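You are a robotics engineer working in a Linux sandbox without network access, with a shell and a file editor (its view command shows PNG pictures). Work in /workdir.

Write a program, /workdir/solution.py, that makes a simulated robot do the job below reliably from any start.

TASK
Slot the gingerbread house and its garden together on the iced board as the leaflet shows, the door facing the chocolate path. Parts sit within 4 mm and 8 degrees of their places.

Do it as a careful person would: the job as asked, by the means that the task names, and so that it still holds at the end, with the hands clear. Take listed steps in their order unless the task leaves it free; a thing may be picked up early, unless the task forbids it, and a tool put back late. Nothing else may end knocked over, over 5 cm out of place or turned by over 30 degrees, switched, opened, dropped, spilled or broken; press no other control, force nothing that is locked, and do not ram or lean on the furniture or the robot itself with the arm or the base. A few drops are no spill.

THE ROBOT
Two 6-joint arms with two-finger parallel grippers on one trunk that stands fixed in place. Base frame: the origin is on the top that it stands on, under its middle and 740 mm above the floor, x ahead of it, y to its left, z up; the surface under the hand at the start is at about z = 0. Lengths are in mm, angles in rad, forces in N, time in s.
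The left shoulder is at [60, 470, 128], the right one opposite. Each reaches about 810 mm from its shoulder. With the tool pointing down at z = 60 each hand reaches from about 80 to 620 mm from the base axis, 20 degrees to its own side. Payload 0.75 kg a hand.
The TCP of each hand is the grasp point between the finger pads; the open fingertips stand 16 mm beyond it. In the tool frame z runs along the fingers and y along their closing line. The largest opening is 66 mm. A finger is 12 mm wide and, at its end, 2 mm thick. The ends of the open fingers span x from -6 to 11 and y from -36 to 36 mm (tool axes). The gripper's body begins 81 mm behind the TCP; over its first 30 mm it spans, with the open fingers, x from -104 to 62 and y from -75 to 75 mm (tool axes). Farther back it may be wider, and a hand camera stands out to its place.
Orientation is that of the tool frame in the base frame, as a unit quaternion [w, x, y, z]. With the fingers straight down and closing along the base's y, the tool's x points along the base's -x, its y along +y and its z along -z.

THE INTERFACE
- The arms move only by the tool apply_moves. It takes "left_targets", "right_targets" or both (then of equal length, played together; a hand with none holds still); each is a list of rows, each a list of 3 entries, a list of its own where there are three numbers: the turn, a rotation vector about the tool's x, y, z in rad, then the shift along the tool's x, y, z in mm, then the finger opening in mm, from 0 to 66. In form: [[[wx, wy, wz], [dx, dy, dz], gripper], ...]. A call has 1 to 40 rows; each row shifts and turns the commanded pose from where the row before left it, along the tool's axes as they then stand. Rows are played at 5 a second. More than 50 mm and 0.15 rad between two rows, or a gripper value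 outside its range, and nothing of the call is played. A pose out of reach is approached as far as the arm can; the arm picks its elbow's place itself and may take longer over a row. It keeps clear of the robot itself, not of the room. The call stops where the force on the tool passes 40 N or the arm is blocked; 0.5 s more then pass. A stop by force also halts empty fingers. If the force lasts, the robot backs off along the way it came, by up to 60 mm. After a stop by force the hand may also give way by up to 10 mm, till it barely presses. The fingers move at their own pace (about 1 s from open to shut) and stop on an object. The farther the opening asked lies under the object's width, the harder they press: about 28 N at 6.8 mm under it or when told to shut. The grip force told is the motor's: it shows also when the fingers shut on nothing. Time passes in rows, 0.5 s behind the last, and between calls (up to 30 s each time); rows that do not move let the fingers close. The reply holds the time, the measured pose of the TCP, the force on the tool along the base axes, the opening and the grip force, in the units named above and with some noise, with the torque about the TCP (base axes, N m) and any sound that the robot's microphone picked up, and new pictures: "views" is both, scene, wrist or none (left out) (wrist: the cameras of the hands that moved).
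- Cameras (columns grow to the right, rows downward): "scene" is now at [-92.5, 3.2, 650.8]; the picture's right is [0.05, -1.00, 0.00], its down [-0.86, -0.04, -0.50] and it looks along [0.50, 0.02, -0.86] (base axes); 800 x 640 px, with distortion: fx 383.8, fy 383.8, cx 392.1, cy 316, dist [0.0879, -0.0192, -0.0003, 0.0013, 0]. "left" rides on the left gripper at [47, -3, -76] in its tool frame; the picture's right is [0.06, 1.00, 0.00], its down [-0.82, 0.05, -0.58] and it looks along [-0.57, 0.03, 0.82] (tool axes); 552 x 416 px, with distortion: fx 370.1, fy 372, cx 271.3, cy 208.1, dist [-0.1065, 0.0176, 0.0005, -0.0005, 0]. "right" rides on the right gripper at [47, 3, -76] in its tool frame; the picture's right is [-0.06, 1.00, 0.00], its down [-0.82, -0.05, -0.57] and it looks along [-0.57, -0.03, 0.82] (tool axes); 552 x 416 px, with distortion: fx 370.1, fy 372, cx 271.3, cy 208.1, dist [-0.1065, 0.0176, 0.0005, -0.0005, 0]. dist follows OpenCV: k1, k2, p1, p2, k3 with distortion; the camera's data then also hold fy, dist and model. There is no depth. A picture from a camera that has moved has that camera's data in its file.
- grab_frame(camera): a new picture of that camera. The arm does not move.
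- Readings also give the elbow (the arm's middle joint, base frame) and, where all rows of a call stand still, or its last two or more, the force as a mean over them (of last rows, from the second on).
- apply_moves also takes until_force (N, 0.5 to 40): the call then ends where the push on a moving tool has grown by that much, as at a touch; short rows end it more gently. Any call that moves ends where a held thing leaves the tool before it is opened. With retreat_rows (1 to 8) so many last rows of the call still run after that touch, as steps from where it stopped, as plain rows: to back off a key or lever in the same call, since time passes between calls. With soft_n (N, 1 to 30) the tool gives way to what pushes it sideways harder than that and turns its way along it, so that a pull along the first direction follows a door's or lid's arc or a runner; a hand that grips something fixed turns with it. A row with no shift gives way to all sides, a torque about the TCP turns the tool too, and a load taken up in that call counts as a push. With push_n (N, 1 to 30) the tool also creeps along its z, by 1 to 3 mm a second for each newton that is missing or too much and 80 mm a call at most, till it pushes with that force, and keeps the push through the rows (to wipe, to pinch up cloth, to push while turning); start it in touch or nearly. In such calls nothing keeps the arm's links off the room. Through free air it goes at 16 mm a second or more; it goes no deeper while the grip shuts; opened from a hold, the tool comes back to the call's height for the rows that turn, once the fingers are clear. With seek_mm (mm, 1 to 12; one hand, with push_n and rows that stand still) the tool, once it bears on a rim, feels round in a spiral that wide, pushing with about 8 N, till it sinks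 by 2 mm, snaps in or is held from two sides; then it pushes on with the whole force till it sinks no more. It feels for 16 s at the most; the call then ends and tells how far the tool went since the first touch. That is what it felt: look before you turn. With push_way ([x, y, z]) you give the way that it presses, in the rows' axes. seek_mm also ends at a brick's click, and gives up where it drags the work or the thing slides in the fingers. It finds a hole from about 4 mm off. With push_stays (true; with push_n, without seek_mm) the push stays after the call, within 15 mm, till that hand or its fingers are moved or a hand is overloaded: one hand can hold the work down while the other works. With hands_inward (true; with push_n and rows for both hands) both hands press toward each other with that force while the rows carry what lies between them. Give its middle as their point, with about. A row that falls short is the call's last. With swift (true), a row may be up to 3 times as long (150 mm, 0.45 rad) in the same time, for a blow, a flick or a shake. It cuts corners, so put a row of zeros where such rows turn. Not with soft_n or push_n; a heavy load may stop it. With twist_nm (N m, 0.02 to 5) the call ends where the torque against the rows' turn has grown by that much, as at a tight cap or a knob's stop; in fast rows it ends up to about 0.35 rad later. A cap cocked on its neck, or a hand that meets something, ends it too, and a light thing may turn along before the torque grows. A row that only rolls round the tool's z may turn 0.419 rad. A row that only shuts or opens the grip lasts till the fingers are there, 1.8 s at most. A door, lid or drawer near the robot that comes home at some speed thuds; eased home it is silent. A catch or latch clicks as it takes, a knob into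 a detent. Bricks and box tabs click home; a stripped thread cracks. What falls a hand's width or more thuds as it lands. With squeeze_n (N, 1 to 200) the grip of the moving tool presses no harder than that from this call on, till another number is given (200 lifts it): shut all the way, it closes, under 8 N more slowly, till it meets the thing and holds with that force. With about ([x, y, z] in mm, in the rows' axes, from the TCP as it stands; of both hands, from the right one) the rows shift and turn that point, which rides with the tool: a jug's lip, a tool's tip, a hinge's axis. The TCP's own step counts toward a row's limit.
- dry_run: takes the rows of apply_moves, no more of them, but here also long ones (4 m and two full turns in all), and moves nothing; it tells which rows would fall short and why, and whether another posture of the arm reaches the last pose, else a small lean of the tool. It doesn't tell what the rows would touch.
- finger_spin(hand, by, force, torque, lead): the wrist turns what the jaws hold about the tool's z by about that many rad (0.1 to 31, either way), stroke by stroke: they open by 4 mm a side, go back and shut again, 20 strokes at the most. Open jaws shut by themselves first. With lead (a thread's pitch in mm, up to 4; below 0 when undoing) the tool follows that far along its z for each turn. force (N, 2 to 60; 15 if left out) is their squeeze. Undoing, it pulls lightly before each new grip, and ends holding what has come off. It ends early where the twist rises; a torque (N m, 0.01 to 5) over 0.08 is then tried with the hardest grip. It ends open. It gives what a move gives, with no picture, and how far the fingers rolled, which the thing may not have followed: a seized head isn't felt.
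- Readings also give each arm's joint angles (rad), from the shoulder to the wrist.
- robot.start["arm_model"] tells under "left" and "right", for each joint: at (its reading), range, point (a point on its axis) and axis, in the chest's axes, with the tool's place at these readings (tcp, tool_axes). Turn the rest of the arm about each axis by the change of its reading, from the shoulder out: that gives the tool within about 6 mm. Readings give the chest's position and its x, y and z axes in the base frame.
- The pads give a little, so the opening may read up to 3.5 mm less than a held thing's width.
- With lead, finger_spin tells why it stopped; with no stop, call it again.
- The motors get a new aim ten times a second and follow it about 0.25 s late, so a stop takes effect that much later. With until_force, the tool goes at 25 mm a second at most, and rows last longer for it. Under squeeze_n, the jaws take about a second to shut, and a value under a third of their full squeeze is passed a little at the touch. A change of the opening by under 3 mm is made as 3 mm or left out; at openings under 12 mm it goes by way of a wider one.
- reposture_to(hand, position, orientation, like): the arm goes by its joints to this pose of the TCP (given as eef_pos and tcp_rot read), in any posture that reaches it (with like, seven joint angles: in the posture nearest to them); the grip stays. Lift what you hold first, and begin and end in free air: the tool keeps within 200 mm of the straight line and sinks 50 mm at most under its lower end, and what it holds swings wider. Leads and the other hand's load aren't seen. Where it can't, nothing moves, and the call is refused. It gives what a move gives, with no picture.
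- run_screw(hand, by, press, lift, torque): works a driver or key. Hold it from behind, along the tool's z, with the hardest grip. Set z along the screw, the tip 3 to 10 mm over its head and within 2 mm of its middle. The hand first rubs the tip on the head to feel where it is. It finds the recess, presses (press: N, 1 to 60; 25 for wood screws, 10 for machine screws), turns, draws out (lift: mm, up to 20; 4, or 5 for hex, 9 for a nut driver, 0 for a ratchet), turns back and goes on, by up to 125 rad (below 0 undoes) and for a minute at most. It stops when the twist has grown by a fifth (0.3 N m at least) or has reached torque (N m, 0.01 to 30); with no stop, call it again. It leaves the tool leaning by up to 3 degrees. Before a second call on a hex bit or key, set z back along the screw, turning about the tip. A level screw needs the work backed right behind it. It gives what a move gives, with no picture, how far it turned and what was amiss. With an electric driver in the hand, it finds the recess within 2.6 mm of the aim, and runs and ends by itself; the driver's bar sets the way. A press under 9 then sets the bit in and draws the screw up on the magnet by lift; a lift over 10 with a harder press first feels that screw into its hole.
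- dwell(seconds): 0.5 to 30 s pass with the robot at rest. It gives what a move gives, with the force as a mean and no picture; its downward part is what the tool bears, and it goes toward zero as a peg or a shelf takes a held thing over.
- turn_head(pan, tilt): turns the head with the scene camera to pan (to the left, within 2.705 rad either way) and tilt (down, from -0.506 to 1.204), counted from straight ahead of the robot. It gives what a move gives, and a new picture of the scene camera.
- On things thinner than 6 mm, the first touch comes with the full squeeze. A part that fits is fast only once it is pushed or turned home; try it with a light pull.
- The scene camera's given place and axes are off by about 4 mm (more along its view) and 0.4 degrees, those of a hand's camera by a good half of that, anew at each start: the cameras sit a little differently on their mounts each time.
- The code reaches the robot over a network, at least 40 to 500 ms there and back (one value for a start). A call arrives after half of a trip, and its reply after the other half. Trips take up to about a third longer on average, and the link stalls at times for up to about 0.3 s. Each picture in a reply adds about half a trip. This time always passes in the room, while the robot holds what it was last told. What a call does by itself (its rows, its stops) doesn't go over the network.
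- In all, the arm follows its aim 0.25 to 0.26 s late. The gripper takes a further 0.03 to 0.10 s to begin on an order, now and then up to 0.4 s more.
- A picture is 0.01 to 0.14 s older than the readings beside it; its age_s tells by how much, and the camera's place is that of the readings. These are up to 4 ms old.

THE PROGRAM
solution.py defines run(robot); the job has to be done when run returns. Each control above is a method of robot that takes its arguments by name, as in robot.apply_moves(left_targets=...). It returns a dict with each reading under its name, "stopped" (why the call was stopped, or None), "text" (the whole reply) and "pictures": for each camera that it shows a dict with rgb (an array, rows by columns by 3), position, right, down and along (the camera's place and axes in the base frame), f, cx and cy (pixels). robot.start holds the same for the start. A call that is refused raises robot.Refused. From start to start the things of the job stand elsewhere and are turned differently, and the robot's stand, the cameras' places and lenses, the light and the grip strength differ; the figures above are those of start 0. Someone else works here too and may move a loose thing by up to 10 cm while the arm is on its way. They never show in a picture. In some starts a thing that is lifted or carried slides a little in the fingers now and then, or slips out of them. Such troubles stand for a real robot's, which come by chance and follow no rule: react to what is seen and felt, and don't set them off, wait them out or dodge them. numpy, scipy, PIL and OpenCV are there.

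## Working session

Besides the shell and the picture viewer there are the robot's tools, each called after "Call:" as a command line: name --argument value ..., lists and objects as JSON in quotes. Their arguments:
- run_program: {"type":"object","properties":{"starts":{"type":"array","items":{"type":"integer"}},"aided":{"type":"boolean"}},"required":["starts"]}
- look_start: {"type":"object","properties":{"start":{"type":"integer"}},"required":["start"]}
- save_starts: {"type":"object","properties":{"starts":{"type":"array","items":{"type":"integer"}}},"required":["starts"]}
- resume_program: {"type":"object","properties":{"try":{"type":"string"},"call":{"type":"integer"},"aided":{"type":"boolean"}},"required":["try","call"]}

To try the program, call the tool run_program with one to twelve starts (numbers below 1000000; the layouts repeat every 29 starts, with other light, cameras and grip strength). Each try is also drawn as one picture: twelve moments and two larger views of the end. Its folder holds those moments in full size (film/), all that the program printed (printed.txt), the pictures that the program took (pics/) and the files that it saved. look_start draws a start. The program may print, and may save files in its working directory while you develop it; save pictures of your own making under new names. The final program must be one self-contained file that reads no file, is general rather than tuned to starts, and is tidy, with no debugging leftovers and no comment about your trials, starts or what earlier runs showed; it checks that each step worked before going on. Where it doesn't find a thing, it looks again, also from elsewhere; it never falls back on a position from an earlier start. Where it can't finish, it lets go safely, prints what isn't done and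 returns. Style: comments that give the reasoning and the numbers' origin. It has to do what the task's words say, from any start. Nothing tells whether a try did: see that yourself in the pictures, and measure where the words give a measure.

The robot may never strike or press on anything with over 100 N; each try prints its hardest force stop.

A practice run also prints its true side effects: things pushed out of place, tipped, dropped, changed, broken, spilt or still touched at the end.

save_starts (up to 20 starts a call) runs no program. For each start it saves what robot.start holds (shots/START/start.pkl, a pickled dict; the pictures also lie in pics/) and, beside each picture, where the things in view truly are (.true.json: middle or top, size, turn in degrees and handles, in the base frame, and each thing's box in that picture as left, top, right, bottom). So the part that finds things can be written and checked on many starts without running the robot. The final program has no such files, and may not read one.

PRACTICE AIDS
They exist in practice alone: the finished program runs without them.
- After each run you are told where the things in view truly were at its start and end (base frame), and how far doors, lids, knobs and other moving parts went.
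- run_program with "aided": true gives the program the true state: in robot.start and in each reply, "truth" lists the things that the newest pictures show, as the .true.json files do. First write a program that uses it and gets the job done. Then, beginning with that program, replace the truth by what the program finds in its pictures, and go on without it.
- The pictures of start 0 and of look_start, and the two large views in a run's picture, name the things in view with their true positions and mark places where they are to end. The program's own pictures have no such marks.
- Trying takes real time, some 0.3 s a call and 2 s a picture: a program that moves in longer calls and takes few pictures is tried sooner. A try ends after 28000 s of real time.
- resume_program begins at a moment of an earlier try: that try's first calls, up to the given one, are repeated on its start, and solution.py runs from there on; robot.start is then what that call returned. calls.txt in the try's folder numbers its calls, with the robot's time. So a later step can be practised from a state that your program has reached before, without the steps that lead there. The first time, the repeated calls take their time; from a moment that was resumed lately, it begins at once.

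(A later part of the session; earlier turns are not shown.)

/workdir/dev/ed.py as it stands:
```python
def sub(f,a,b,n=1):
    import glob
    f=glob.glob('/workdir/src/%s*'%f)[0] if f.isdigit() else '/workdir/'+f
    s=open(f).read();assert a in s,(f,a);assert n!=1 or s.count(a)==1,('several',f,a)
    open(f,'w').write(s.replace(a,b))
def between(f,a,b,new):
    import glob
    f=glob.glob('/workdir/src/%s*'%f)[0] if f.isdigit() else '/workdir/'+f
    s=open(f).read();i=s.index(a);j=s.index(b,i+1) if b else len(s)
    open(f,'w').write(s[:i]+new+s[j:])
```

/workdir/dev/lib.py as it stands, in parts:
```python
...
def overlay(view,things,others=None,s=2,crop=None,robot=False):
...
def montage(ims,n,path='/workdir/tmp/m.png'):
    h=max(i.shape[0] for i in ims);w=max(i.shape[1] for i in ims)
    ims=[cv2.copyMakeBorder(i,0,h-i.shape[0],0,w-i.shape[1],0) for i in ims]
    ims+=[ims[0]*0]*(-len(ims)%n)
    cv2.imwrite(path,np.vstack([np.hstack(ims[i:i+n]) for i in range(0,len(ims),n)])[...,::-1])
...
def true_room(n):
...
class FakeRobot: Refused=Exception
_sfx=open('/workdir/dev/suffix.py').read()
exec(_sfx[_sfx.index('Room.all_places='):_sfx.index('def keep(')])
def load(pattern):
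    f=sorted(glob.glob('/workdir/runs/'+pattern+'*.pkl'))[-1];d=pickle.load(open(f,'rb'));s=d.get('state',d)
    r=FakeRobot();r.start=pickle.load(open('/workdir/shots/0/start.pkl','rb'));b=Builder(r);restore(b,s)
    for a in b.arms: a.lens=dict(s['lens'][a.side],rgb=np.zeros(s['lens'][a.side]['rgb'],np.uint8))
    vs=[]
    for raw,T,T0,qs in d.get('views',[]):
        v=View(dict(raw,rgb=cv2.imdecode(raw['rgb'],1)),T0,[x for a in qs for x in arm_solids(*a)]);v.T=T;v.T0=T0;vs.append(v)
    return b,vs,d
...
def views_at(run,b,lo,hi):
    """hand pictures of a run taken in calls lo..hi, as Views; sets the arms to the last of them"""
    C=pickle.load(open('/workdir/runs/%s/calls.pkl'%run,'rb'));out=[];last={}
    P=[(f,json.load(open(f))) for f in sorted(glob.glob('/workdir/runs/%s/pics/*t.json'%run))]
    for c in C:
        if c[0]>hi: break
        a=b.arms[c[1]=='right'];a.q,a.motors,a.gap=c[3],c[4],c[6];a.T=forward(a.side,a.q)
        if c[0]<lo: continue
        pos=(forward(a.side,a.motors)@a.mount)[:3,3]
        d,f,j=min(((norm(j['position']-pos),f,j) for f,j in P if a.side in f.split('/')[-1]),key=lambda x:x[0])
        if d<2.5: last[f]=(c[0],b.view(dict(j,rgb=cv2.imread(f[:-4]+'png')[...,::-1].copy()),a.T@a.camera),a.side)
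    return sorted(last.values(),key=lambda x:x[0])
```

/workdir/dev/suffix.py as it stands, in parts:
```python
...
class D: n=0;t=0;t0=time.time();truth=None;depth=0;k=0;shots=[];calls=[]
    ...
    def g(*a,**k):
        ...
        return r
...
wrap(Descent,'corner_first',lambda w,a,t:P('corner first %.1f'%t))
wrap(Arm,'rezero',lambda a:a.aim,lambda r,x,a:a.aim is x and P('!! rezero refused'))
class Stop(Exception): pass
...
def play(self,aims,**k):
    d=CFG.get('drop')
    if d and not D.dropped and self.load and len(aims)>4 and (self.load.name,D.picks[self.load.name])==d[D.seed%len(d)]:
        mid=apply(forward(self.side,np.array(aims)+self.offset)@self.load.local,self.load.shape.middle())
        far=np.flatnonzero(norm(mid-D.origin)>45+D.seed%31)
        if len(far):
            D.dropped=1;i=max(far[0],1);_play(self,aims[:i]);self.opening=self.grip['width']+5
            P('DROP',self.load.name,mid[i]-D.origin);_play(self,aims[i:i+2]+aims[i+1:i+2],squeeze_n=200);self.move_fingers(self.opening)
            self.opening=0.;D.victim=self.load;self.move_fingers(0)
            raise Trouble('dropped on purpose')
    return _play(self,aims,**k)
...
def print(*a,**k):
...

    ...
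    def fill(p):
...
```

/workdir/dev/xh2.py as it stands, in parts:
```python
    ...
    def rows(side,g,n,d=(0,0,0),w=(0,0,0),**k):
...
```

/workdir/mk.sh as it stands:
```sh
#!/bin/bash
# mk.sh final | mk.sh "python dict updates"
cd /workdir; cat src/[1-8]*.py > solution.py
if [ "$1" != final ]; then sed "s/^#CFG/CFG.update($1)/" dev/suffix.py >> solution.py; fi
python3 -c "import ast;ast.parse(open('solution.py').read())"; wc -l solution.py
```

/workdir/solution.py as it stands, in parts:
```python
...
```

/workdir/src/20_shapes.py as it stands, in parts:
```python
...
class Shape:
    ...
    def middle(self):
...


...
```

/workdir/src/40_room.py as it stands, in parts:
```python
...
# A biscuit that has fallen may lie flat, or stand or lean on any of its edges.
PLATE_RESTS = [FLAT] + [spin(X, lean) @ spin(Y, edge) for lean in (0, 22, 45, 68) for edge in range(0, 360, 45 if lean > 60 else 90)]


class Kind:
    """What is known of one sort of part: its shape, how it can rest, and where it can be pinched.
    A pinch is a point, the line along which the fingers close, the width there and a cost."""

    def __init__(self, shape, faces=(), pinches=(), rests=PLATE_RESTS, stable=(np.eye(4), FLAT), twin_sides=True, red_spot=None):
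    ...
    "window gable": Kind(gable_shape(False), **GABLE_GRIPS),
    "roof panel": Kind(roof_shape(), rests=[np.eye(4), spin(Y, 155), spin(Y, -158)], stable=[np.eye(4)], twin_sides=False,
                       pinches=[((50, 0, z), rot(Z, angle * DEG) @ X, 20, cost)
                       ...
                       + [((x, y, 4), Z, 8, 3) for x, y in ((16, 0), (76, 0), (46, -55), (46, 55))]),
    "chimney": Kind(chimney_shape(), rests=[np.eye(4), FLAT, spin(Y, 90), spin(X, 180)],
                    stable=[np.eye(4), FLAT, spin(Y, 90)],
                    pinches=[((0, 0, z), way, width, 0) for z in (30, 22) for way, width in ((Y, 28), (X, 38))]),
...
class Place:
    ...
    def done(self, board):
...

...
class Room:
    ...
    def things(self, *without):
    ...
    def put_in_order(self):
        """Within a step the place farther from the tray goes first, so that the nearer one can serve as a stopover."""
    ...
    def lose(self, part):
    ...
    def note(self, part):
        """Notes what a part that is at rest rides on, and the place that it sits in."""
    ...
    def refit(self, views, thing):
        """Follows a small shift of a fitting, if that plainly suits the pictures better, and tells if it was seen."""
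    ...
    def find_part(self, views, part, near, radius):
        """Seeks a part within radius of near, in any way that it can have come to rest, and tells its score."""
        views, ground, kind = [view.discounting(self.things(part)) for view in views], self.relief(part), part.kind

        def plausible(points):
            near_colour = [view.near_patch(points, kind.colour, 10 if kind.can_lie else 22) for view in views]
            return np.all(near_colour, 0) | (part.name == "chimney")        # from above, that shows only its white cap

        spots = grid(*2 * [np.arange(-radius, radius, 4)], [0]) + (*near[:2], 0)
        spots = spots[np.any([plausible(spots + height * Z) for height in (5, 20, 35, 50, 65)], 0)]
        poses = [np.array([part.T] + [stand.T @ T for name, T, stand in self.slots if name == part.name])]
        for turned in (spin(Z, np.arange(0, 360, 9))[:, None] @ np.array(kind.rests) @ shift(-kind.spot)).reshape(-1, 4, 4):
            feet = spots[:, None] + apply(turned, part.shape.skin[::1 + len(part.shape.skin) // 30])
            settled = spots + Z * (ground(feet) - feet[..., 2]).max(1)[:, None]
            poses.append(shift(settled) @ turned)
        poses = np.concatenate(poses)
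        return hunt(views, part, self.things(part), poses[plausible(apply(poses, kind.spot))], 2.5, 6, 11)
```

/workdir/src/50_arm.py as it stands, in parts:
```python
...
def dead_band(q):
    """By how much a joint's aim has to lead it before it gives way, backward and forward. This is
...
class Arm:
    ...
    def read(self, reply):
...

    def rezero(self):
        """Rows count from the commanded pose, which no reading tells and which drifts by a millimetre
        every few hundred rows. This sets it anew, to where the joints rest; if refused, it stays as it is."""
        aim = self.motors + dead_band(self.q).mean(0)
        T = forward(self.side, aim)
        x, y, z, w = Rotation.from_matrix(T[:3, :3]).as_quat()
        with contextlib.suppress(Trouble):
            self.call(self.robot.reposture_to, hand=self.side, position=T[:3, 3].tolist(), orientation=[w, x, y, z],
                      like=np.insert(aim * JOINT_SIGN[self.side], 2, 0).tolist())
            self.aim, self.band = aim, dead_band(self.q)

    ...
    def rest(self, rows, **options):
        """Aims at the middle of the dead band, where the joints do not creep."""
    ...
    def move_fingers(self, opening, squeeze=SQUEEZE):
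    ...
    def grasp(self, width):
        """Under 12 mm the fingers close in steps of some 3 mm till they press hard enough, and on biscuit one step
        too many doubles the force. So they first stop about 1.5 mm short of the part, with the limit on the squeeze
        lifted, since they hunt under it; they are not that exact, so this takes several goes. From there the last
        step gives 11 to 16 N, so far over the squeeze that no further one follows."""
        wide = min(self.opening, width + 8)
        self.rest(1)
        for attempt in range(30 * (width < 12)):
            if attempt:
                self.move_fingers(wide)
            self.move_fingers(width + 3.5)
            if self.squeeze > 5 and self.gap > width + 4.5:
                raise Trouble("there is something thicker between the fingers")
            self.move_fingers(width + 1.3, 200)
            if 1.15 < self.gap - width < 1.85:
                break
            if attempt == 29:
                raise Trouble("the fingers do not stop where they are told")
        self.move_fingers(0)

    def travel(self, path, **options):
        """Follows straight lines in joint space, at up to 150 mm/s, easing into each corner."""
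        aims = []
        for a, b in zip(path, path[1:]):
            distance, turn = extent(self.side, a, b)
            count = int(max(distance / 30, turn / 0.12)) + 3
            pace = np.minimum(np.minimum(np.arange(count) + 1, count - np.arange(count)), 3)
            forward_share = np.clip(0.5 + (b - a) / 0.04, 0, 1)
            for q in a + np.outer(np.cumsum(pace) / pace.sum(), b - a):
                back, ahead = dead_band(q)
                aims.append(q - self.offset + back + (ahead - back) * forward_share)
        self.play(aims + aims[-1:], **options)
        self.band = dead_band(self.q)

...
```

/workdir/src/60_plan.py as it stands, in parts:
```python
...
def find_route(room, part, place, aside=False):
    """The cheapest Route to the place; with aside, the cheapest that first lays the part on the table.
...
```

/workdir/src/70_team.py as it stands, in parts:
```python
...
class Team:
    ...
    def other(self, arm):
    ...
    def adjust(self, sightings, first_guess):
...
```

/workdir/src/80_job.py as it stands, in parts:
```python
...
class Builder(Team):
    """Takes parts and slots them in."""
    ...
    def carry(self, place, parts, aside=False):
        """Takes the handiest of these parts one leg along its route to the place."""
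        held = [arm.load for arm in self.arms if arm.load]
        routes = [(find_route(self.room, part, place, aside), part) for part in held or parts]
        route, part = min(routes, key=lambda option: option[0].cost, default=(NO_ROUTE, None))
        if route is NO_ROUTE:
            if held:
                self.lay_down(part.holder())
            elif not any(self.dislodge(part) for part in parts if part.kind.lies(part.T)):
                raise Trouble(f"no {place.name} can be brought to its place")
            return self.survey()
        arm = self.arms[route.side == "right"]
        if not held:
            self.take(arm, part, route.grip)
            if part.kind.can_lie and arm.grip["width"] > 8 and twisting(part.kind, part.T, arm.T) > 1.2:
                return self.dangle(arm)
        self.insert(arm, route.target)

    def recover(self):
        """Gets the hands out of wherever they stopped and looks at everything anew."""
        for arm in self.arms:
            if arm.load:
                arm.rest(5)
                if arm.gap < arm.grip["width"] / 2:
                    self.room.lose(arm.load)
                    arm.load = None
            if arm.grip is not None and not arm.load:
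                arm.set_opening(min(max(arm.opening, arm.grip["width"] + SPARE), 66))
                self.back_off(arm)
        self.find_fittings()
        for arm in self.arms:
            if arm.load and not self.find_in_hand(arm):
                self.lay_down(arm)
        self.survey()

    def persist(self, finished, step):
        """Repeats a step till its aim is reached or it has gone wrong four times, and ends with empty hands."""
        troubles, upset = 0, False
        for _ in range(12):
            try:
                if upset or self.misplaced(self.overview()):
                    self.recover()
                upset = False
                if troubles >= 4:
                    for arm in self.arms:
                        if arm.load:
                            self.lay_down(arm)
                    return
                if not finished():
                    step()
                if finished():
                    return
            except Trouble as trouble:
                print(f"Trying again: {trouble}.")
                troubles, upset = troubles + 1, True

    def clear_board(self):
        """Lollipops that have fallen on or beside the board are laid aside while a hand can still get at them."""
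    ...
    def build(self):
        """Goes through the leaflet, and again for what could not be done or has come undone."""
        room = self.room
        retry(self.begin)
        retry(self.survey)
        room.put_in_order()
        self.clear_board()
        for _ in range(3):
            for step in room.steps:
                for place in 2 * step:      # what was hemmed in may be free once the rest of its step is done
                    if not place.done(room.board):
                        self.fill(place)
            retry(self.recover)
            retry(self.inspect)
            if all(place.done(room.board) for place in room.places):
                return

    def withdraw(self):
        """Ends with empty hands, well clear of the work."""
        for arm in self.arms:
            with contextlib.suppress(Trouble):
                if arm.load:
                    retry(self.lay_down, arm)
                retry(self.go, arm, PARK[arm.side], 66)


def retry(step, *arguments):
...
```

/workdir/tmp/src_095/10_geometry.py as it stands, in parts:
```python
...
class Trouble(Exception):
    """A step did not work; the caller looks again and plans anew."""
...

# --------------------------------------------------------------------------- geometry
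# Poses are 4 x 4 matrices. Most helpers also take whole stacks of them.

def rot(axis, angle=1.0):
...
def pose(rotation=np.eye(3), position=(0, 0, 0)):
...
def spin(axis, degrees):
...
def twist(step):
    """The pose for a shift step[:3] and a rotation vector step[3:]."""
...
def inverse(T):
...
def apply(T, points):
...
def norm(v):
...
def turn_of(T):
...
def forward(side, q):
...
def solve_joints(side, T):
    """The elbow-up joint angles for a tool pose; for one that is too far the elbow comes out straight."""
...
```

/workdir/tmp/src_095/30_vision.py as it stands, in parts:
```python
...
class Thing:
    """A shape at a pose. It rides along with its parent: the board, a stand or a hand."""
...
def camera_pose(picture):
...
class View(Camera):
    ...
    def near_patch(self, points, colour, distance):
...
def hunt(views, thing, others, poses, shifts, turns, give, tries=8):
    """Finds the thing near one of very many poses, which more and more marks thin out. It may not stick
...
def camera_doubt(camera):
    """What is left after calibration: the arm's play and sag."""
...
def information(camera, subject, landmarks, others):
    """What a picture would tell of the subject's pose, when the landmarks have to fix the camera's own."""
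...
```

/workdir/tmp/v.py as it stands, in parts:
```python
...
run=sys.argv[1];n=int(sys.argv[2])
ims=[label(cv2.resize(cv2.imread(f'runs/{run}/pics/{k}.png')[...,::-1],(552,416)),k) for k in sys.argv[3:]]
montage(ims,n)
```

```bash
cd /workdir && cat > tmp/e.py <<'E'
from ed import *
sub('40','''PLATE_RESTS = [FLAT] + [spin(X, lean) @ spin(Y, edge) for lean in (0, 22, 45, 68) for edge in range(0, 360, 45 if lean > 60 else 90)]
''','''PLATE_RESTS = [FLAT] + [spin(X, lean) @ spin(Y, edge) for lean in (0, 22, 45, 68)
                        for edge in range(0, 360, 45 if lean > 60 else 90)]
# A roof panel or the chimney may also lie on its back, and anything may prop it up.
LEANS = np.arange(22.5, 180, 22.5)
ROOF_RESTS = [np.eye(4), *spin(X, np.r_[LEANS, -LEANS]), *spin(Y, np.r_[LEANS, -LEANS])]
CHIMNEY_RESTS = [np.eye(4), spin(X, 180), *spin(X, LEANS), *spin(Y, LEANS), *FLAT @ spin(Z, LEANS[:3])]
''')
sub('40','rests=[np.eye(4), spin(Y, 155), spin(Y, -158)], stable','rests=ROOF_RESTS, stable')
sub('40','''rests=[np.eye(4), FLAT, spin(Y, 90), spin(X, 180)],
                    stable''','rests=CHIMNEY_RESTS, stable')
E
./py tmp/e.py; cat > tmp/cal.py <<'E'
from lib import *
def offline(run,start,layout):
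    r=FakeRobot();r.start=pickle.load(open(f'/workdir/shots/{start}/start.pkl','rb'));b=Builder(r);b.room=true_room(layout)
    def raw(k):
        j=json.load(open(f'runs/{run}/pics/{k}.json'));return dict(j,rgb=cv2.imread(f'runs/{run}/pics/{k}.png')[...,::-1].copy())
    def get(k):
        p=raw(k)
        if 'scene' in k: return b.view(p,camera_pose(p)@b.scene_seat)
        a=b.arms['right' in k];a.motors=solve_joints(a.side,pose(rot(turn_of(camera_pose(p))),p['position'])@inverse(a.mount));a.q=a.motors+a.offset;a.T=forward(a.side,a.q)
        o=b.other(a);o.q=PARK[o.side]
        return b.view(p,a.T@a.camera)
    names=sorted((f.split('/')[-1][:-4] for f in glob.glob(f'runs/{run}/pics/*t.png')),key=lambda s:int(s.split('_')[0]))[2:14]
    board=b.room.board;S=[];g=board.T
    for k in names:
        view=get(k);arm=b.arms['right' in k];seen=Thing("board", board.shape, board.T)
        astray = twist(b.random.normal(size=(20000, 6)) * np.repeat([10, 3 * DEG], 3))
        if hunt([view], seen, [], view.T @ astray @ inverse(view.T) @ board.T, 4, 2, np.inf, 4) > 0.5:
            S.append((arm, arm.motors, inverse(view.T) @ seen.T, np.linalg.cholesky(8 * information(view, seen, [], []))));b.adjust(S,g)
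    print(len(S),board.T[:3,3],g[:3,3])
    for t in (b.room.rack,b.room.tray,b.room.leaflet): t.T=board.T@inverse(g)@t.T
    return b,get
E
cat > tmp/r210.py <<'E'
exec(open('tmp/cal.py').read())
b,get=offline('098_start210',210,7);room=b.room
for pl,p in zip(room.places[:4],room.parts[:4]): p.T=room.board.T@pl.T;room.note(p)
part=room.parts[11];room.lose(part)
V=[get(k) for k in '649_right 651_right 653_right'.split()]
for v in V: fit([v],room.things(),room.things(),[camera_doubt(v)])
room.refit(V,room.leaflet)
for rests in ([np.eye(4), spin(Y, 155), spin(Y, -158)],ROOF_RESTS):
    part.kind.rests=rests;part.T=np.eye(4)
    for vs,near,rad in ((V[:2],np.array([470,-280,0]),50),(V,None,25)):
        t=time.time();print(room.find_part(vs,part,part.middle() if near is None else near,rad),part.middle(),part.T[:3,2],time.time()-t)
    room.note(part);r=find_route(room,part,room.places[5]);print(r.cost,r.side);room.lose(part)
c=room.parts[12];room.lose(c);t=time.time();print(room.find_part(V[:2],c,np.array([483,-150,0]),50),c.middle(),time.time()-t)
montage([overlay(v,[part],room.things(),1) for v in V],3)
E
time ./py tmp/r210.py
```

```text
12 [313.47  -6.55  -0.  ] [315.  -4.   0.]
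0.5489777650854569 [ 455.   -285.36    6.14] [-0.41  0.12 -0.9 ] 1.993941307067871
0.5943761302090128 [ 456.55 -286.25   27.54] [ 0.37 -0.06  0.93] 2.0591506958007812
2.641553889733299 right
0.5533988466746849 [ 455.03 -285.33    6.09] [-0.41  0.12 -0.9 ] 6.432469606399536
0.5958318176348857 [ 456.52 -286.27   27.58] [ 0.37 -0.06  0.93] 4.219971179962158
2.6425548355043778 right
0.5801312489687772 [ 482.15 -151.95   20.02] 3.839623212814331
real	0m30.379s
user	0m29.686s
sys	0m0.576s
```

View /workdir/tmp/m.png

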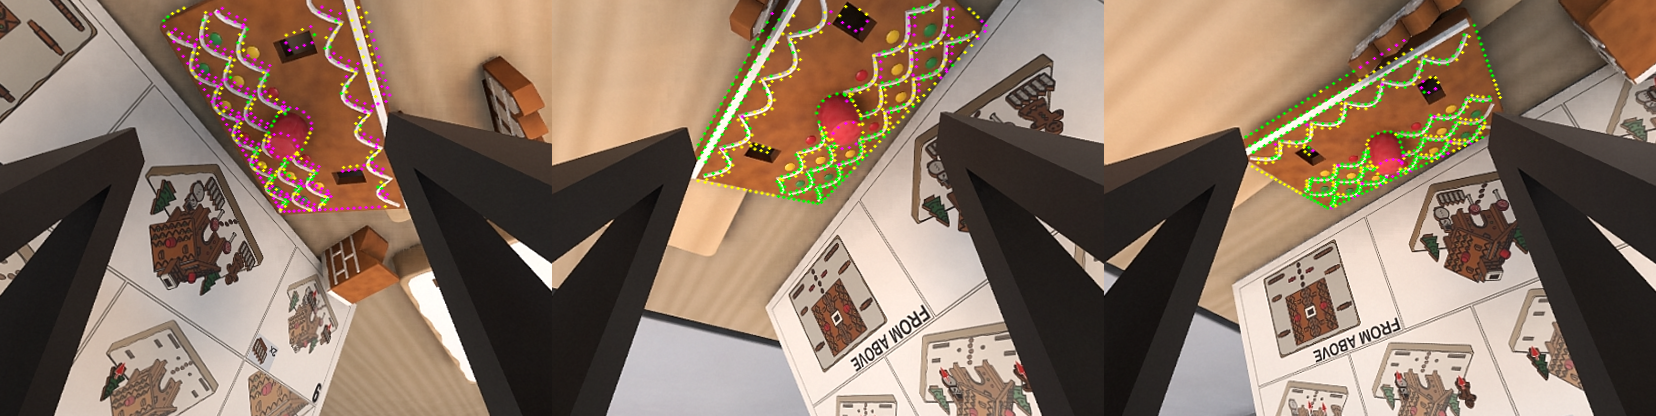

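```bash
cd /workdir && sed -n 1,200p src/30_vision.py; sed -n 1,150p src/20_shapes.py
```

```text
# --------------------------------------------------------------------------- seeing

class Thing:
    """A shape at a pose. It rides along with its parent: the board, a stand or a hand."""

    def __init__(self, name, shape, T=np.eye(4), parent=None):
        self.name, self.shape, self.parent = name, shape, parent
        self.T = T

    @property
    def T(self):
        return self.local if self.parent is None else self.parent.T @ self.local

    @T.setter
    def T(self, T):
        self.local = T if self.parent is None else inverse(self.parent.T) @ T

    def ride(self, parent):
        T, self.parent = self.T, parent
        self.T = T

    def carriers(self):
        return [self] + (self.parent.carriers() if isinstance(self.parent, Thing) else [])

    def solids(self, T=None):
        T = self.T if T is None else T
        return [(solid, T @ frame) for solid, frame in self.shape.solids]

    def middle(self):
        return apply(self.T, self.shape.middle())


def solids_of(things):
    return [solid for thing in things for solid in thing.solids()]


def hidden(points, eye, solids, margin):
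    result = np.zeros(len(points), bool)
    if not len(points):
        return result
    # All sight lines lie in a tube round the middle one; solids outside it are skipped.
    middle = points.mean(0)
    tube, way, length = norm(points - middle).max() + margin, unit(middle - eye), norm(middle - eye)
    for solid, T in solids:
        centre = T[:3, :3] @ solid.middle + T[:3, 3] - eye
        aside = centre - way * min(max(centre @ way, 0), length)
        if aside @ aside < (tube + solid.radius) ** 2:
            result |= solid.hides((points - T[:3, 3]) @ T[:3, :3], (eye - T[:3, 3]) @ T[:3, :3], margin)
    return result


def camera_pose(picture):
    return pose(axes_from(picture["along"], picture["right"]), picture["position"])


class Camera:
    """A pinhole camera at the pose T, and the robot's solids as they then stand."""

    def __init__(self, picture, T, robot_solids):
        self.T, self.size = T, np.array(picture["rgb"].shape[1::-1])
        self.focal, self.centre = np.array([picture["f"], picture["fy"]]), np.array([picture["cx"], picture["cy"]])
        self.robot = [(solid, inverse(T) @ frame) for solid, frame in robot_solids]

    def pixels(self, points):
        """Of points in the camera's own axes."""
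        return points[..., :2] / np.maximum(points[..., 2:], 1) * self.focal + self.centre

    def sees(self, points, solids, border=6):
        local = apply(inverse(self.T), points)
        uv = self.pixels(local)
        seen = (local[:, 2] > 30) & (uv > border).all(1) & (uv < self.size - border).all(1)
        seen[seen] = ~hidden(local[seen], np.zeros(3), self.robot, 1.5)
        seen[seen] = ~hidden(points[seen], self.T[:3, 3], solids, 0.5)
        return seen

    def visible_marks(self, thing, others):
        """Those of the thing's marks that should show, in its own axes."""
        marks, eye = thing.shape.marks, apply(inverse(thing.T), self.T[:3, 3])
        rays = unit(eye - marks["point"])
        keep = ((marks["face"] * rays).sum(1) >= marks["least"]) & ((marks["back"] * rays).sum(1) <= 0)
        keep &= np.abs((marks["along"] * rays).sum(1)) < 0.95
        # Start each sight line clear of the surface that the mark lies on.
        starts = marks["point"] + rays * (2 + 2 * marks["radius"][:, None])
        keep[keep] = ~hidden(starts[keep], eye, thing.shape.solids, -0.6)
        solids = solids_of(other for other in others if other is not thing)
        keep[keep] = self.sees(apply(thing.T, starts[keep]), solids)
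        # Biscuit in front of biscuit has no outline.
        brown = keep & (marks["colour"] == BROWN)
        beside = marks["point"][brown] + 1.5 * unit(np.cross(marks["along"], rays)[brown])
        biscuit = [(solid, T) for solid, T in solids + thing.solids() if solid.colour == BROWN]
        keep[brown] = ~hidden(apply(thing.T, beside + 150 * unit(beside - eye)), self.T[:3, 3], biscuit, 0)
        return marks[keep]

    def edges(self, marks, T):
        """For marks on a thing at T: their pixels, a stride outward across each edge, and strides per mm of shift.
        A stride is a pixel, or more from close by, since the shapes are true to about 0.3 mm only."""
        local = inverse(self.T) @ T
        points = apply(local, marks["point"])
        uv, scale = self.pixels(points), self.focal / points[:, 2:]
        way = unit(self.pixels(points + 0.1 * marks["along"] @ local[:3, :3].T) - uv)
        normal, stride = way[:, ::-1] * (-1, 1), np.hypot(1, 0.3 * scale[:, :1])
        gain = normal * scale / stride
        gain = np.column_stack([gain, -(gain * points[:, :2]).sum(1) / points[:, 2]])
        return uv + normal * marks["radius"][:, None] * scale, normal * stride, gain @ self.T[:3, :3].T


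class View(Camera):
    """A picture, freed of its distortion."""

    def __init__(self, picture, T, robot_solids):
        super().__init__(picture, T, robot_solids)
        K = np.array([[self.focal[0], 0, self.centre[0]], [0, self.focal[1], self.centre[1]], [0, 0, 1]])
        maps = cv2.initUndistortRectifyMap(K, np.array(picture["dist"], float), None, K, tuple(self.size), cv2.CV_32FC1)
        self.rgb = cv2.remap(picture["rgb"], *maps, cv2.INTER_CUBIC, borderMode=cv2.BORDER_REPLICATE)
        r, g, b = cv2.split(cv2.GaussianBlur(self.rgb.astype(np.float32), (0, 0), 0.6))
        top, low = np.maximum(np.maximum(r, g), b) + 12, np.minimum(np.minimum(r, g), b) + 12
        # For each colour, a linear mix that falls at its edge, which places that edge without bias,
        # and a cue that does not depend on exposure and falls by about 1 there, which vouches for it.
        strength, light = 1 - low / top, np.log(b + 12)
        redness = cv2.morphologyEx((r + b - 2 * g) / top, cv2.MORPH_CLOSE,      # a white swirl on red counts as red
                                   cv2.getStructuringElement(cv2.MORPH_ELLIPSE, (7, 7)))
        self.mixes = cv2.merge([0.3 * r - b, b, 0.5 * r - g, g - r, b])
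        self.cues = cv2.merge([np.clip(strength, 0.3, 0.7) / 0.3, light / 0.5, np.clip(redness, 0.2, 0.6) / 0.25,
                               np.clip((g - r) / top, -0.15, 0.2) / 0.25, light / 0.3])
        # Where each colour may be claimed: a stick only where the picture is pale and not dark.
        self.claim = np.ones_like(self.cues)
        self.claim[..., EITHER] = np.clip((0.3 - strength) / 0.1, 0, 1) * (top > 75)

    def discounting(self, things):
        """This view for seeking something else: the colours of these things are spoken for."""
        other = copy.copy(self)
        other.claim = self.claim.copy()
        for thing, (colour, taken) in itertools.product(things, ((BROWN, [BROWN, WHITE]), (RED, [RED, BROWN]))):
            points = apply(inverse(self.T) @ thing.T, thing.shape.marks["point"][thing.shape.marks["colour"] == colour])
            if len(points) and points[:, 2].min() > 30:
                hull, mask = cv2.convexHull(np.int32(self.pixels(points))), np.zeros(self.size[::-1], np.uint8)
                cv2.fillConvexPoly(mask, hull, 1)
                cv2.polylines(mask, [hull], True, 1, int(6 * self.focal[0] / points[:, 2].mean()) + 1)
                for channel in taken:
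                    other.claim[mask > 0, channel] = 0
        return other

    def patches(self, colours):
        """Where the picture is plainly one of these (brown or red) and not spoken for."""
        return np.uint8(np.any([self.cues[..., c] * self.claim[..., c] > {BROWN: 1.8, RED: 1.25}[c] for c in colours], 0))

    def near_patch(self, points, colour, distance):
        local = apply(inverse(self.T), points)
        u, v = np.clip(self.pixels(local), 0, self.size - 1).astype(int).T
        gaps = cv2.distanceTransform(1 - self.patches([colour]), cv2.DIST_L2, 3)
        return gaps[v, u] * np.abs(local[:, 2]) / self.focal[0] < distance

    def match(self, marks, uv, stride, span):
        """Each mark's best edge within span strides: how far off it is, and how clear (0 to 1)."""
        run = np.arange(-span - 2, span + 3)
        spots = (uv[:, None] + run[:, None] * stride[:, None]).astype(np.float32)
        rows = np.arange(len(uv))
        mix, cue = (cv2.remap(image, spots, None, cv2.INTER_LINEAR, borderMode=cv2.BORDER_REPLICATE)
                    [rows, :, marks["colour"]] for image in (self.mixes, self.cues))
        either = marks["colour"] == EITHER
        fall = mix[:, :-2] - mix[:, 2:]
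        clear = np.maximum(cue[:, :-4], cue[:, 1:-3]) - np.minimum(cue[:, 3:-1], cue[:, 4:])
        fall[either], clear[either] = np.abs(fall[either]), np.abs(cue[either, :-4] - cue[either, 4:])
        before, here, after, clear = fall[:, :-2], fall[:, 1:-1], fall[:, 2:], np.clip(clear, 0, 1)
        clear = clear * ((here >= before) & (here > after) & (here > 5) & (clear > 0.25))
        best = (clear * np.exp(-(run[2:-2] / (span + 1)) ** 2)).argmax(1)
        before, here, after = before[rows, best], here[rows, best], after[rows, best]
        return run[2:-2][best] + 0.5 * (before - after) / np.minimum(before - 2 * here + after, -1e-6), clear[rows, best]

    def support(self, thing, others):
        """The share of the thing's visible marks that lie on a fitting edge, and how many are visible."""
        marks = self.visible_marks(thing, others)
        if not len(marks):
            return 0.0, 0
        offset, clear = self.match(marks, *self.edges(marks, thing.T)[:2], 2)
        return float(np.mean(np.minimum(2 * clear, 1) * np.exp(-(offset / 1.5) ** 2))), len(marks)

    def contrast(self, marks, poses, reach):
        """For each pose, how well the colours reach mm to either side of the marks' edges agree with them."""
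        local = (inverse(self.T) @ poses).astype(np.float32)
        R, eye = local[:, :3, :3], inverse(local)[:, :3, 3].astype(np.float32)
        point, along, face, back = (marks[field].T.astype(np.float32) for field in ("point", "along", "face", "back"))
        shows = ((eye @ face - (face * point).sum(0) >= marks["least"] * norm(eye)[:, None])
                 & (eye @ back <= (back * point).sum(0)))
        shows &= (marks["radius"] == 0) | (2.6 * marks["radius"] > reach)      # fine piping only misleads a coarse search
        x, y, z = np.moveaxis(R @ point + local[:, :3, 3:], 1, 0)
        dx, dy, dz = np.moveaxis(R @ along, 1, 0)
        scale = np.float32(self.focal[0]) / np.maximum(z, 30)
        nx, ny = y * dz - z * dy, z * dx - x * dz
        length = np.hypot(nx, ny) + np.float32(1e-6)
        nx, ny = nx / length, ny / length
        radius = marks["radius"].astype(np.float32)
        cells = []
        for aside in (np.where(radius > 0, 0, -reach).astype(np.float32), radius + reach):
            u = np.clip((x + aside * nx) * scale + np.float32(self.centre[0] + 0.5), 0, self.size[0] - 1)
            v = np.clip((y + aside * ny) * scale + np.float32(self.centre[1] + 0.5), 0, self.size[1] - 1)
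            cells.append((v.astype(int) * self.size[0] + u.astype(int)) * 5 + marks["colour"])
        fall = self.cues.take(cells[0]) - self.cues.take(cells[1])
        fall = np.clip(np.where(marks["colour"] == EITHER, np.abs(fall), fall), -0.3, 1) * self.claim.take(cells[0])
        return (fall * shows).sum(1) / (shows.sum(1) + 3)
# --------------------------------------------------------------------------- shapes
# One model serves for seeing and for keeping clear. A shape has solids, which hide things
# and can be run into, and marks: points on the colour edges that a camera finds on it.

# A lollipop's stick is white, yet darker than the icing behind it, so its edges may go EITHER way.
BROWN, WHITE, RED, GREEN, EITHER = range(5)
# Seen from outside, a mark's colour lies to the left of "along". The mark counts where "face"
# is turned to the camera by at least "least" (a cosine) and "back" is turned away, which makes
# it an outline. Piped icing is a tube, so its edge lies "radius" beside the point.
MARK = np.dtype([("point", float, 3), ("along", float, 3), ("face", float, 3), ("back", float, 3),
                 ("least", float), ("radius", float), ("colour", int)])
MARK_SPACING = 4.0


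def rectangle(x0, x1, z0, z1):
    return np.array([(x0, z0), (x1, z0), (x1, z1), (x0, z1)], float)


def arc(x, z, radius, first, last, count):
    angles = np.linspace(first, last, count) * DEG
    return np.column_stack([x + radius * np.cos(angles), z + radius * np.sin(angles)])


def circle(x, z, radius, count=20):
    return arc(x, z, radius, 0, 360, count + 1)[:-1]


def mirrored(*pieces):
    """A whole outline from its right half, which is given from the bottom up."""
    half = np.vstack(pieces)
    return np.vstack([half, half[half[:, 0] > 1e-6][::-1] * (-1, 1)])


def closed(outline):
    return np.vstack([outline, outline[:1]])


def along_path(path, y):
    """Evenly spread points on a path in the x-z plane at depth y, and its direction at each."""
    path = np.insert(np.asarray(path, float), 1, y, axis=1)
    steps = np.diff(path, axis=0)
    ends = np.cumsum(norm(steps))
    count = max(1, round(ends[-1] / MARK_SPACING))
    run = (np.arange(count) + 0.5) * ends[-1] / count
    leg = np.searchsorted(ends, run)
    way = unit(steps[leg])
    return path[leg + 1] - way * (ends[leg] - run)[:, None], way


class Profile:
    """The signed distance from a flat outline with holes, tabulated every half millimetre."""

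    def __init__(self, outlines):
        self.origin = outlines[0].min(0) - 30
        size = np.ceil(2 * (outlines[0].max(0) + 30 - self.origin)).astype(int)
        inside = np.zeros(size[::-1], np.uint8)
        cv2.fillPoly(inside, [np.round(32 * (o - self.origin)).astype(np.int32) for o in outlines], 1, shift=4)
        outer, inner = (cv2.distanceTransform(m, cv2.DIST_L2, cv2.DIST_MASK_PRECISE) for m in (1 - inside, inside))
        self.table = (outer - np.maximum(inner - 1, 0)).T / 2

    def distance(self, points):
        index = np.clip(2 * (points - self.origin) + 0.5, 0, np.array(self.table.shape) - 1).astype(int)
        return self.table[index[..., 0], index[..., 1]]


class Solid:
    """A box, cut down to an outline seen from the front (x, z) and one seen from the side (y, z)."""

    def __init__(self, low, high, front=None, side=None):
        self.middle, self.half = np.add(high, low) / 2, np.subtract(high, low) / 2
        self.radius, self.colour = norm(self.half), None
        self.profiles = [(Profile(o), axes) for o, axes in ((front, [0, 2]), (side, [1, 2])) if o is not None]

    def distance(self, points):
        out = np.abs(points - self.middle) - self.half
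        d = norm(np.maximum(out, 0)) + np.minimum(out.max(-1), 0)
        for profile, axes in self.profiles:
            d = np.maximum(d, profile.distance(points[..., axes]))
        return d

    def hides(self, points, eye, margin):
        """Which of the sight lines from points to eye pass within margin of this solid. They
        end 20 mm early, since a hand's camera looks out of its own housing."""
        rays = eye - points - 20 * unit(eye - points) + 1e-9
        a, b = ((self.middle + s * (self.half + margin) - points) / rays for s in (-1, 1))
        enter, leave = np.minimum(a, b).max(1).clip(0), np.maximum(a, b).min(1).clip(None, 1)
        hit = enter < leave
        if self.profiles and hit.any():
            run = np.linspace(enter[hit], leave[hit], 12)[..., None]
            hit[hit] = (self.distance(points[hit] + run * rays[hit]) <= margin + 1e-6).any(0)
        return hit


class Shape:
    """Drawn in the x-z plane, with y for the thickness; frame places what is drawn next."""

    def __init__(self, frame=np.eye(4)):
        self.frame, self.solids, self.marks = frame, [], np.zeros(0, MARK)
        self.skin = np.zeros((0, 3))

    def mark(self, point, along, face, back, colour, least=0.0, radius=0.0):
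        new = np.zeros(len(point), MARK)
        new["point"], new["along"], new["face"], new["back"] = point, along, face, back
        new["colour"], new["least"], new["radius"] = colour, least, radius
        self.marks = np.concatenate([self.marks, moved_marks(new, self.frame)])

    def rim(self, point, face, side, colour):
        """Where two surfaces meet, which is an outline when just one of them shows."""
        self.mark(point, np.cross(face, side), face, side, colour)
        self.mark(point, np.cross(side, face), side, face, colour)

    def block(self, low, high, front=None, side=None):
        self.solids.append((Solid(low, high, front, side), self.frame))
        if front is None:
            self.skin = np.vstack([self.skin, apply(self.frame, grid(*zip(low, high)))])
        return self

    def plate(self, outline, y0=-4.0, y1=4.0, colour=BROWN, holes=()):
        """A slab with this anticlockwise outline; biscuit is 8 mm thick."""
        (x0, z0), (x1, z1) = outline.min(0), outline.max(0)
        self.block((x0, y0, z0), (x1, y1, z1), [outline, *holes])
        self.solids[-1][0].colour = colour
        inner = grid(np.arange(x0 + 6, x1, 12), [y0, y1], np.arange(z0 + 6, z1, 12))
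        skin = [inner[self.solids[-1][0].distance(inner) < 0.1]]
        for ring in [outline] + [hole[::-1] for hole in holes]:
            for y, face in ((y0, -Y), (y1, Y)):
                point, way = along_path(closed(ring), y)
                self.rim(point, face, np.cross(Y, way), colour)
                skin += [point[::2], np.insert(ring, 1, y, axis=1)[::1 + len(ring) // 40]]
            ways = unit(np.insert(np.diff(closed(ring), axis=0), 1, 0, axis=1))
            ys = np.arange(y0 + MARK_SPACING / 2, y1, MARK_SPACING)
            for (x, z), before, after in zip(ring, np.roll(ways, 1, 0), ways):
                if np.cross(after, before)[1] > 0.01:
                    point = grid([x], ys, [z])
                    self.mark(point, -Y, np.cross(Y, before), np.cross(Y, after), colour)
                    self.mark(point, Y, np.cross(Y, after), np.cross(Y, before), colour)
        self.skin = np.vstack([self.skin, apply(self.frame, np.vstack(skin))])
        return self

    def paint(self, path, colour, depths=(-4.0, 4.0)):
        """The edge of a patch that lies to the left of path, on the faces at these depths."""
        for y in depths:
            point, way = along_path(path, y)
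            self.mark(point, -np.sign(y) * way, np.sign(y) * Y, 0, colour, least=0.25)
        return self

    def icing(self, path, radius=1.2, depths=(-4.4, 4.4), colour=WHITE, least=0.25):
        for y, sense in itertools.product(depths, (-1, 1)):
            point, way = along_path(path, y)
            self.mark(point, sense * way, np.sign(y) * Y, 0, colour, least=least * (y != 0), radius=radius)
```

```bash
cd /workdir && cat > tmp/e.py <<'E'
from ed import *
sub('40','''        poses = np.concatenate(poses)
        return hunt(''','''        poses = np.concatenate(poses)
        if part.name == "roof panel":       # on its back it has the same outline, but shows no red
            red = np.all([view.near_patch(apply(poses, kind.spot), RED, 25) for view in views], 0)
            poses = poses[(poses[:, 2, 2] > -0.5) | ~red]
        return hunt(''')
sub('10','''

# --------------------------------------------------------------------------- geometry''','''

class Stuck(Trouble):
    """As far as things are known, a step cannot be done at all."""


# --------------------------------------------------------------------------- geometry''')
sub('80','''                raise Trouble(f"no {place.name} can be brought to its place")
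''','''                for part in parts:
                    if not part.place:      # it may lie otherwise than it seemed to, so it is looked at anew
                        self.room.lose(part)
                raise Stuck(f"no {place.name} can be brought to its place")
''')
sub('80','''        """Repeats a step till its aim is reached or it has gone wrong four times, and ends with empty hands."""''',
'''        """Repeats a step till its aim is reached or it has gone wrong four times, and ends with empty hands.
        Being stuck counts twice, since only a fresh look can mend that."""''')
sub('80','troubles, upset = troubles + 1, True','troubles, upset = troubles + 1 + isinstance(trouble, Stuck), True')
between('80','''        """Goes through the leaflet, and again''','    def withdraw','''        """Goes through the leaflet, and again for what could not be done or has come undone, while that helps."""
        room, built = self.room, None
        retry(self.begin)
        retry(self.survey)
        room.put_in_order()
        self.clear_board()
        for _ in range(3):
            for step in room.steps:
                for place in 2 * step:      # what was hemmed in may be free once the rest of its step is done
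                    if not place.done(room.board):
                        self.fill(place)
            retry(self.recover)
            retry(self.inspect)
            before, built = built, sum(place.done(room.board) for place in room.places)
            if built in (before, len(room.places)):
                return

''')
sub('50','''    def rezero(self):
        """Rows count from the commanded pose, which no reading tells and which drifts by a millimetre
        every few hundred rows. This sets it anew, to where the joints rest; if refused, it stays as it is."""
        aim = self.motors + dead_band(self.q).mean(0)
''','''    def rezero(self, step=0.0):
        """Rows count from the commanded pose, which no reading tells and which drifts by a millimetre every few
        hundred rows. This sets it anew, to where the joints rest or a step from there; if refused, it stays as it is."""
        aim = self.motors + step + dead_band(self.q + step).mean(0)
''')
sub('70','''        for arm in self.arms:
            arm.rezero()
        picture''','''        for arm in self.arms:
            # Rows may bend a straight elbow the wrong way, so it is first bent by the joints, which raises the hand.
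            arm.rezero(max(0.6 - arm.q[2], 0) * np.array([0, -0.8, 1, 0, -0.2, 0]))
        picture''')
between('50','''        """Under 12 mm the fingers close''','    def travel','''        """Under 12 mm the fingers close in steps of some 4 mm till they press hard enough, and on biscuit one step
        too many doubles the force. So they first stop 1.45 to 1.85 mm short of the part, with the limit on the squeeze
        lifted, since they hunt under it; they scatter over 2 mm, so this takes several goes. From there one step gives
        7 to 15 N. From nearer a strong gripper can crack a small biscuit, and from farther a second step may follow."""
        wide = min(self.opening, width + 8)
        self.rest(1)
        for attempt in range(40 * (width < 12)):
            if attempt:
                self.move_fingers(wide)
            self.move_fingers(width + 3.5)
            if self.squeeze > 5 and self.gap > width + 4.5:
                raise Trouble("there is something thicker between the fingers")
            self.move_fingers(width + 1.5, 200)
            if 1.45 < self.gap - width < 1.85:
                break
            if attempt == 39:
                raise Trouble("the fingers do not stop where they are told")
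        self.move_fingers(0)

''')
sub('dev/suffix.py',"lambda a:a.aim,lambda r,x,a:a.aim is x","lambda a,*s:a.aim,lambda r,x,a,*s:a.aim is x")
E
./py tmp/e.py; ./py tmp/r210.py; grep -h "GRASP" runs/09[1-7]*/printed.txt | grep "w6.5\|w9.0" | awk '{print $6,$10,$12}' | sort | tr '\n' ';'
```

```text
12 [313.47  -6.55  -0.  ] [315.  -4.   0.]
0.5278535376300743 [ 457.43 -285.98   29.92] [ 0.32 -0.05  0.95] 2.228147029876709
0.5956049520317285 [ 456.54 -286.27   27.55] [ 0.37 -0.06  0.93] 2.7526400089263916
2.6430698945483413 right
0.5265224439733538 [ 456.59 -287.84   24.05] [ 0.36 -0.05  0.93] 6.074093818664551
0.5954898106602451 [ 456.56 -286.28   27.48] [ 0.37 -0.06  0.93] 4.50057315826416
2.6446079668150118 right
0.5801312489687772 [ 482.15 -151.95   20.02] 3.9313149452209473
w6.5 7.7 5.5/9;w6.5 7.7 5.6/8;w6.5 7.7 5.8/8;w6.5 7.7 5.9/8;w6.5 7.8 5.4/10;w6.5 7.8 5.6/8;w6.5 7.8 5.6/8;w6.5 7.8 5.7/8;w6.5 7.8 5.8/8;w6.5 7.9 5.7/8;w6.5 7.9 5.7/8;w6.5 7.9 5.7/9;w6.5 7.9 5.8/8;w6.5 7.9 5.8/8;w6.5 7.9 5.8/8;w6.5 8.0 5.6/8;w6.5 8.0 5.7/8;w6.5 8.1 5.5/8;w6.5 8.1 5.7/10;w6.5 8.2 0.0/26;w6.5 8.2 5.8/7;w6.5 8.2 5.8/8;w6.5 8.2 5.9/8;w6.5 8.2 6.0/9;w6.5 8.3 5.8/8;w6.5 8.3 5.8/8;w6.5 8.3 6.0/8;w6.5 8.3 6.1/8;w9.0 10.2 7.8/12;w9.0 10.4 7.8/11;w9.0 10.4 7.8/11;w9.0 10.4 8.1/8;w9.0 10.4 8.1/8;w9.0 10.5 8.2/7;w9.0 10.5 8.2/7;w9.0 10.5 8.2/8;w9.0 10.5 8.2/9;w9.0 10.6 7.9/9;w9.0 10.8 7.9/9;
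```

```bash
cd /workdir && cat > tmp/e.py <<'E'
from ed import *
sub('50','if 1.45 < self.gap - width < 1.85:','if 1.45 - attempt / 200 < self.gap - width < 1.85:      # the reading has steps of up to 0.4 mm')
sub('dev/suffix.py',"if d and not D.dropped and self.load and len(aims)>4 and (self.load.name,D.picks[self.load.name])==d[D.seed%len(d)]:","if d and self.load and len(aims)>4 and (self.load.name,D.picks[self.load.name]) in d[D.seed%len(d)]:")
sub('dev/suffix.py',"far=np.flatnonzero(norm(mid-D.origin)>45+D.seed%31)","far=np.flatnonzero(norm(mid-D.origin)>45+(D.seed+D.n)%41)")
E
./py tmp/e.py; ./mk.sh "verbose=0,go_on=1,troubles=14,drop=[[('roof panel',1),('tree',1),('snowman',1)],[('roof panel',2),('chimney',1),('man',1)],[('roof panel',1),('tree',2),('snowman',1)],[('roof panel',2),('chimney',1),('tree',1)],[('roof panel',1),('man',1),('lollipop',2)],[('roof panel',2),('chimney',1),('tree',2)],[('roof panel',1),('snowman',1),('lollipop',1)],[('roof panel',2),('chimney',1),('man',1)]]"; cat dd sm
```

```text
2612 solution.py
#!/bin/bash
cd /workdir; for d in runs/$1*; do echo == $d; grep -v '^$' $d/printed.txt | sed -n '/DROP/,$p' | grep -E 'DROP|find |route|Trying|!!|in hand|slide|LAY|DRAG|LOSE|HARD|Error|File|END' | grep -v 'on purpose' | sed 's/  */ /g; s/END [a-z ]* None; //g' | cut -c1-${W:-135} | head -${N:-30}; done
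#!/bin/bash
# sm RUN : summary of the troubles in each start of a run
cd /workdir; for d in runs/$1*; do echo "== $d"; grep -v '^$' $d/printed.txt | grep -E "${P:-Trying|!!|HARD|LOSE|slide|LAY|DRAG|shoved|END|TRUE|finished|Error|File|Giving}" | cut -c1-${W:-260} | tail -${N:-40}; done
```

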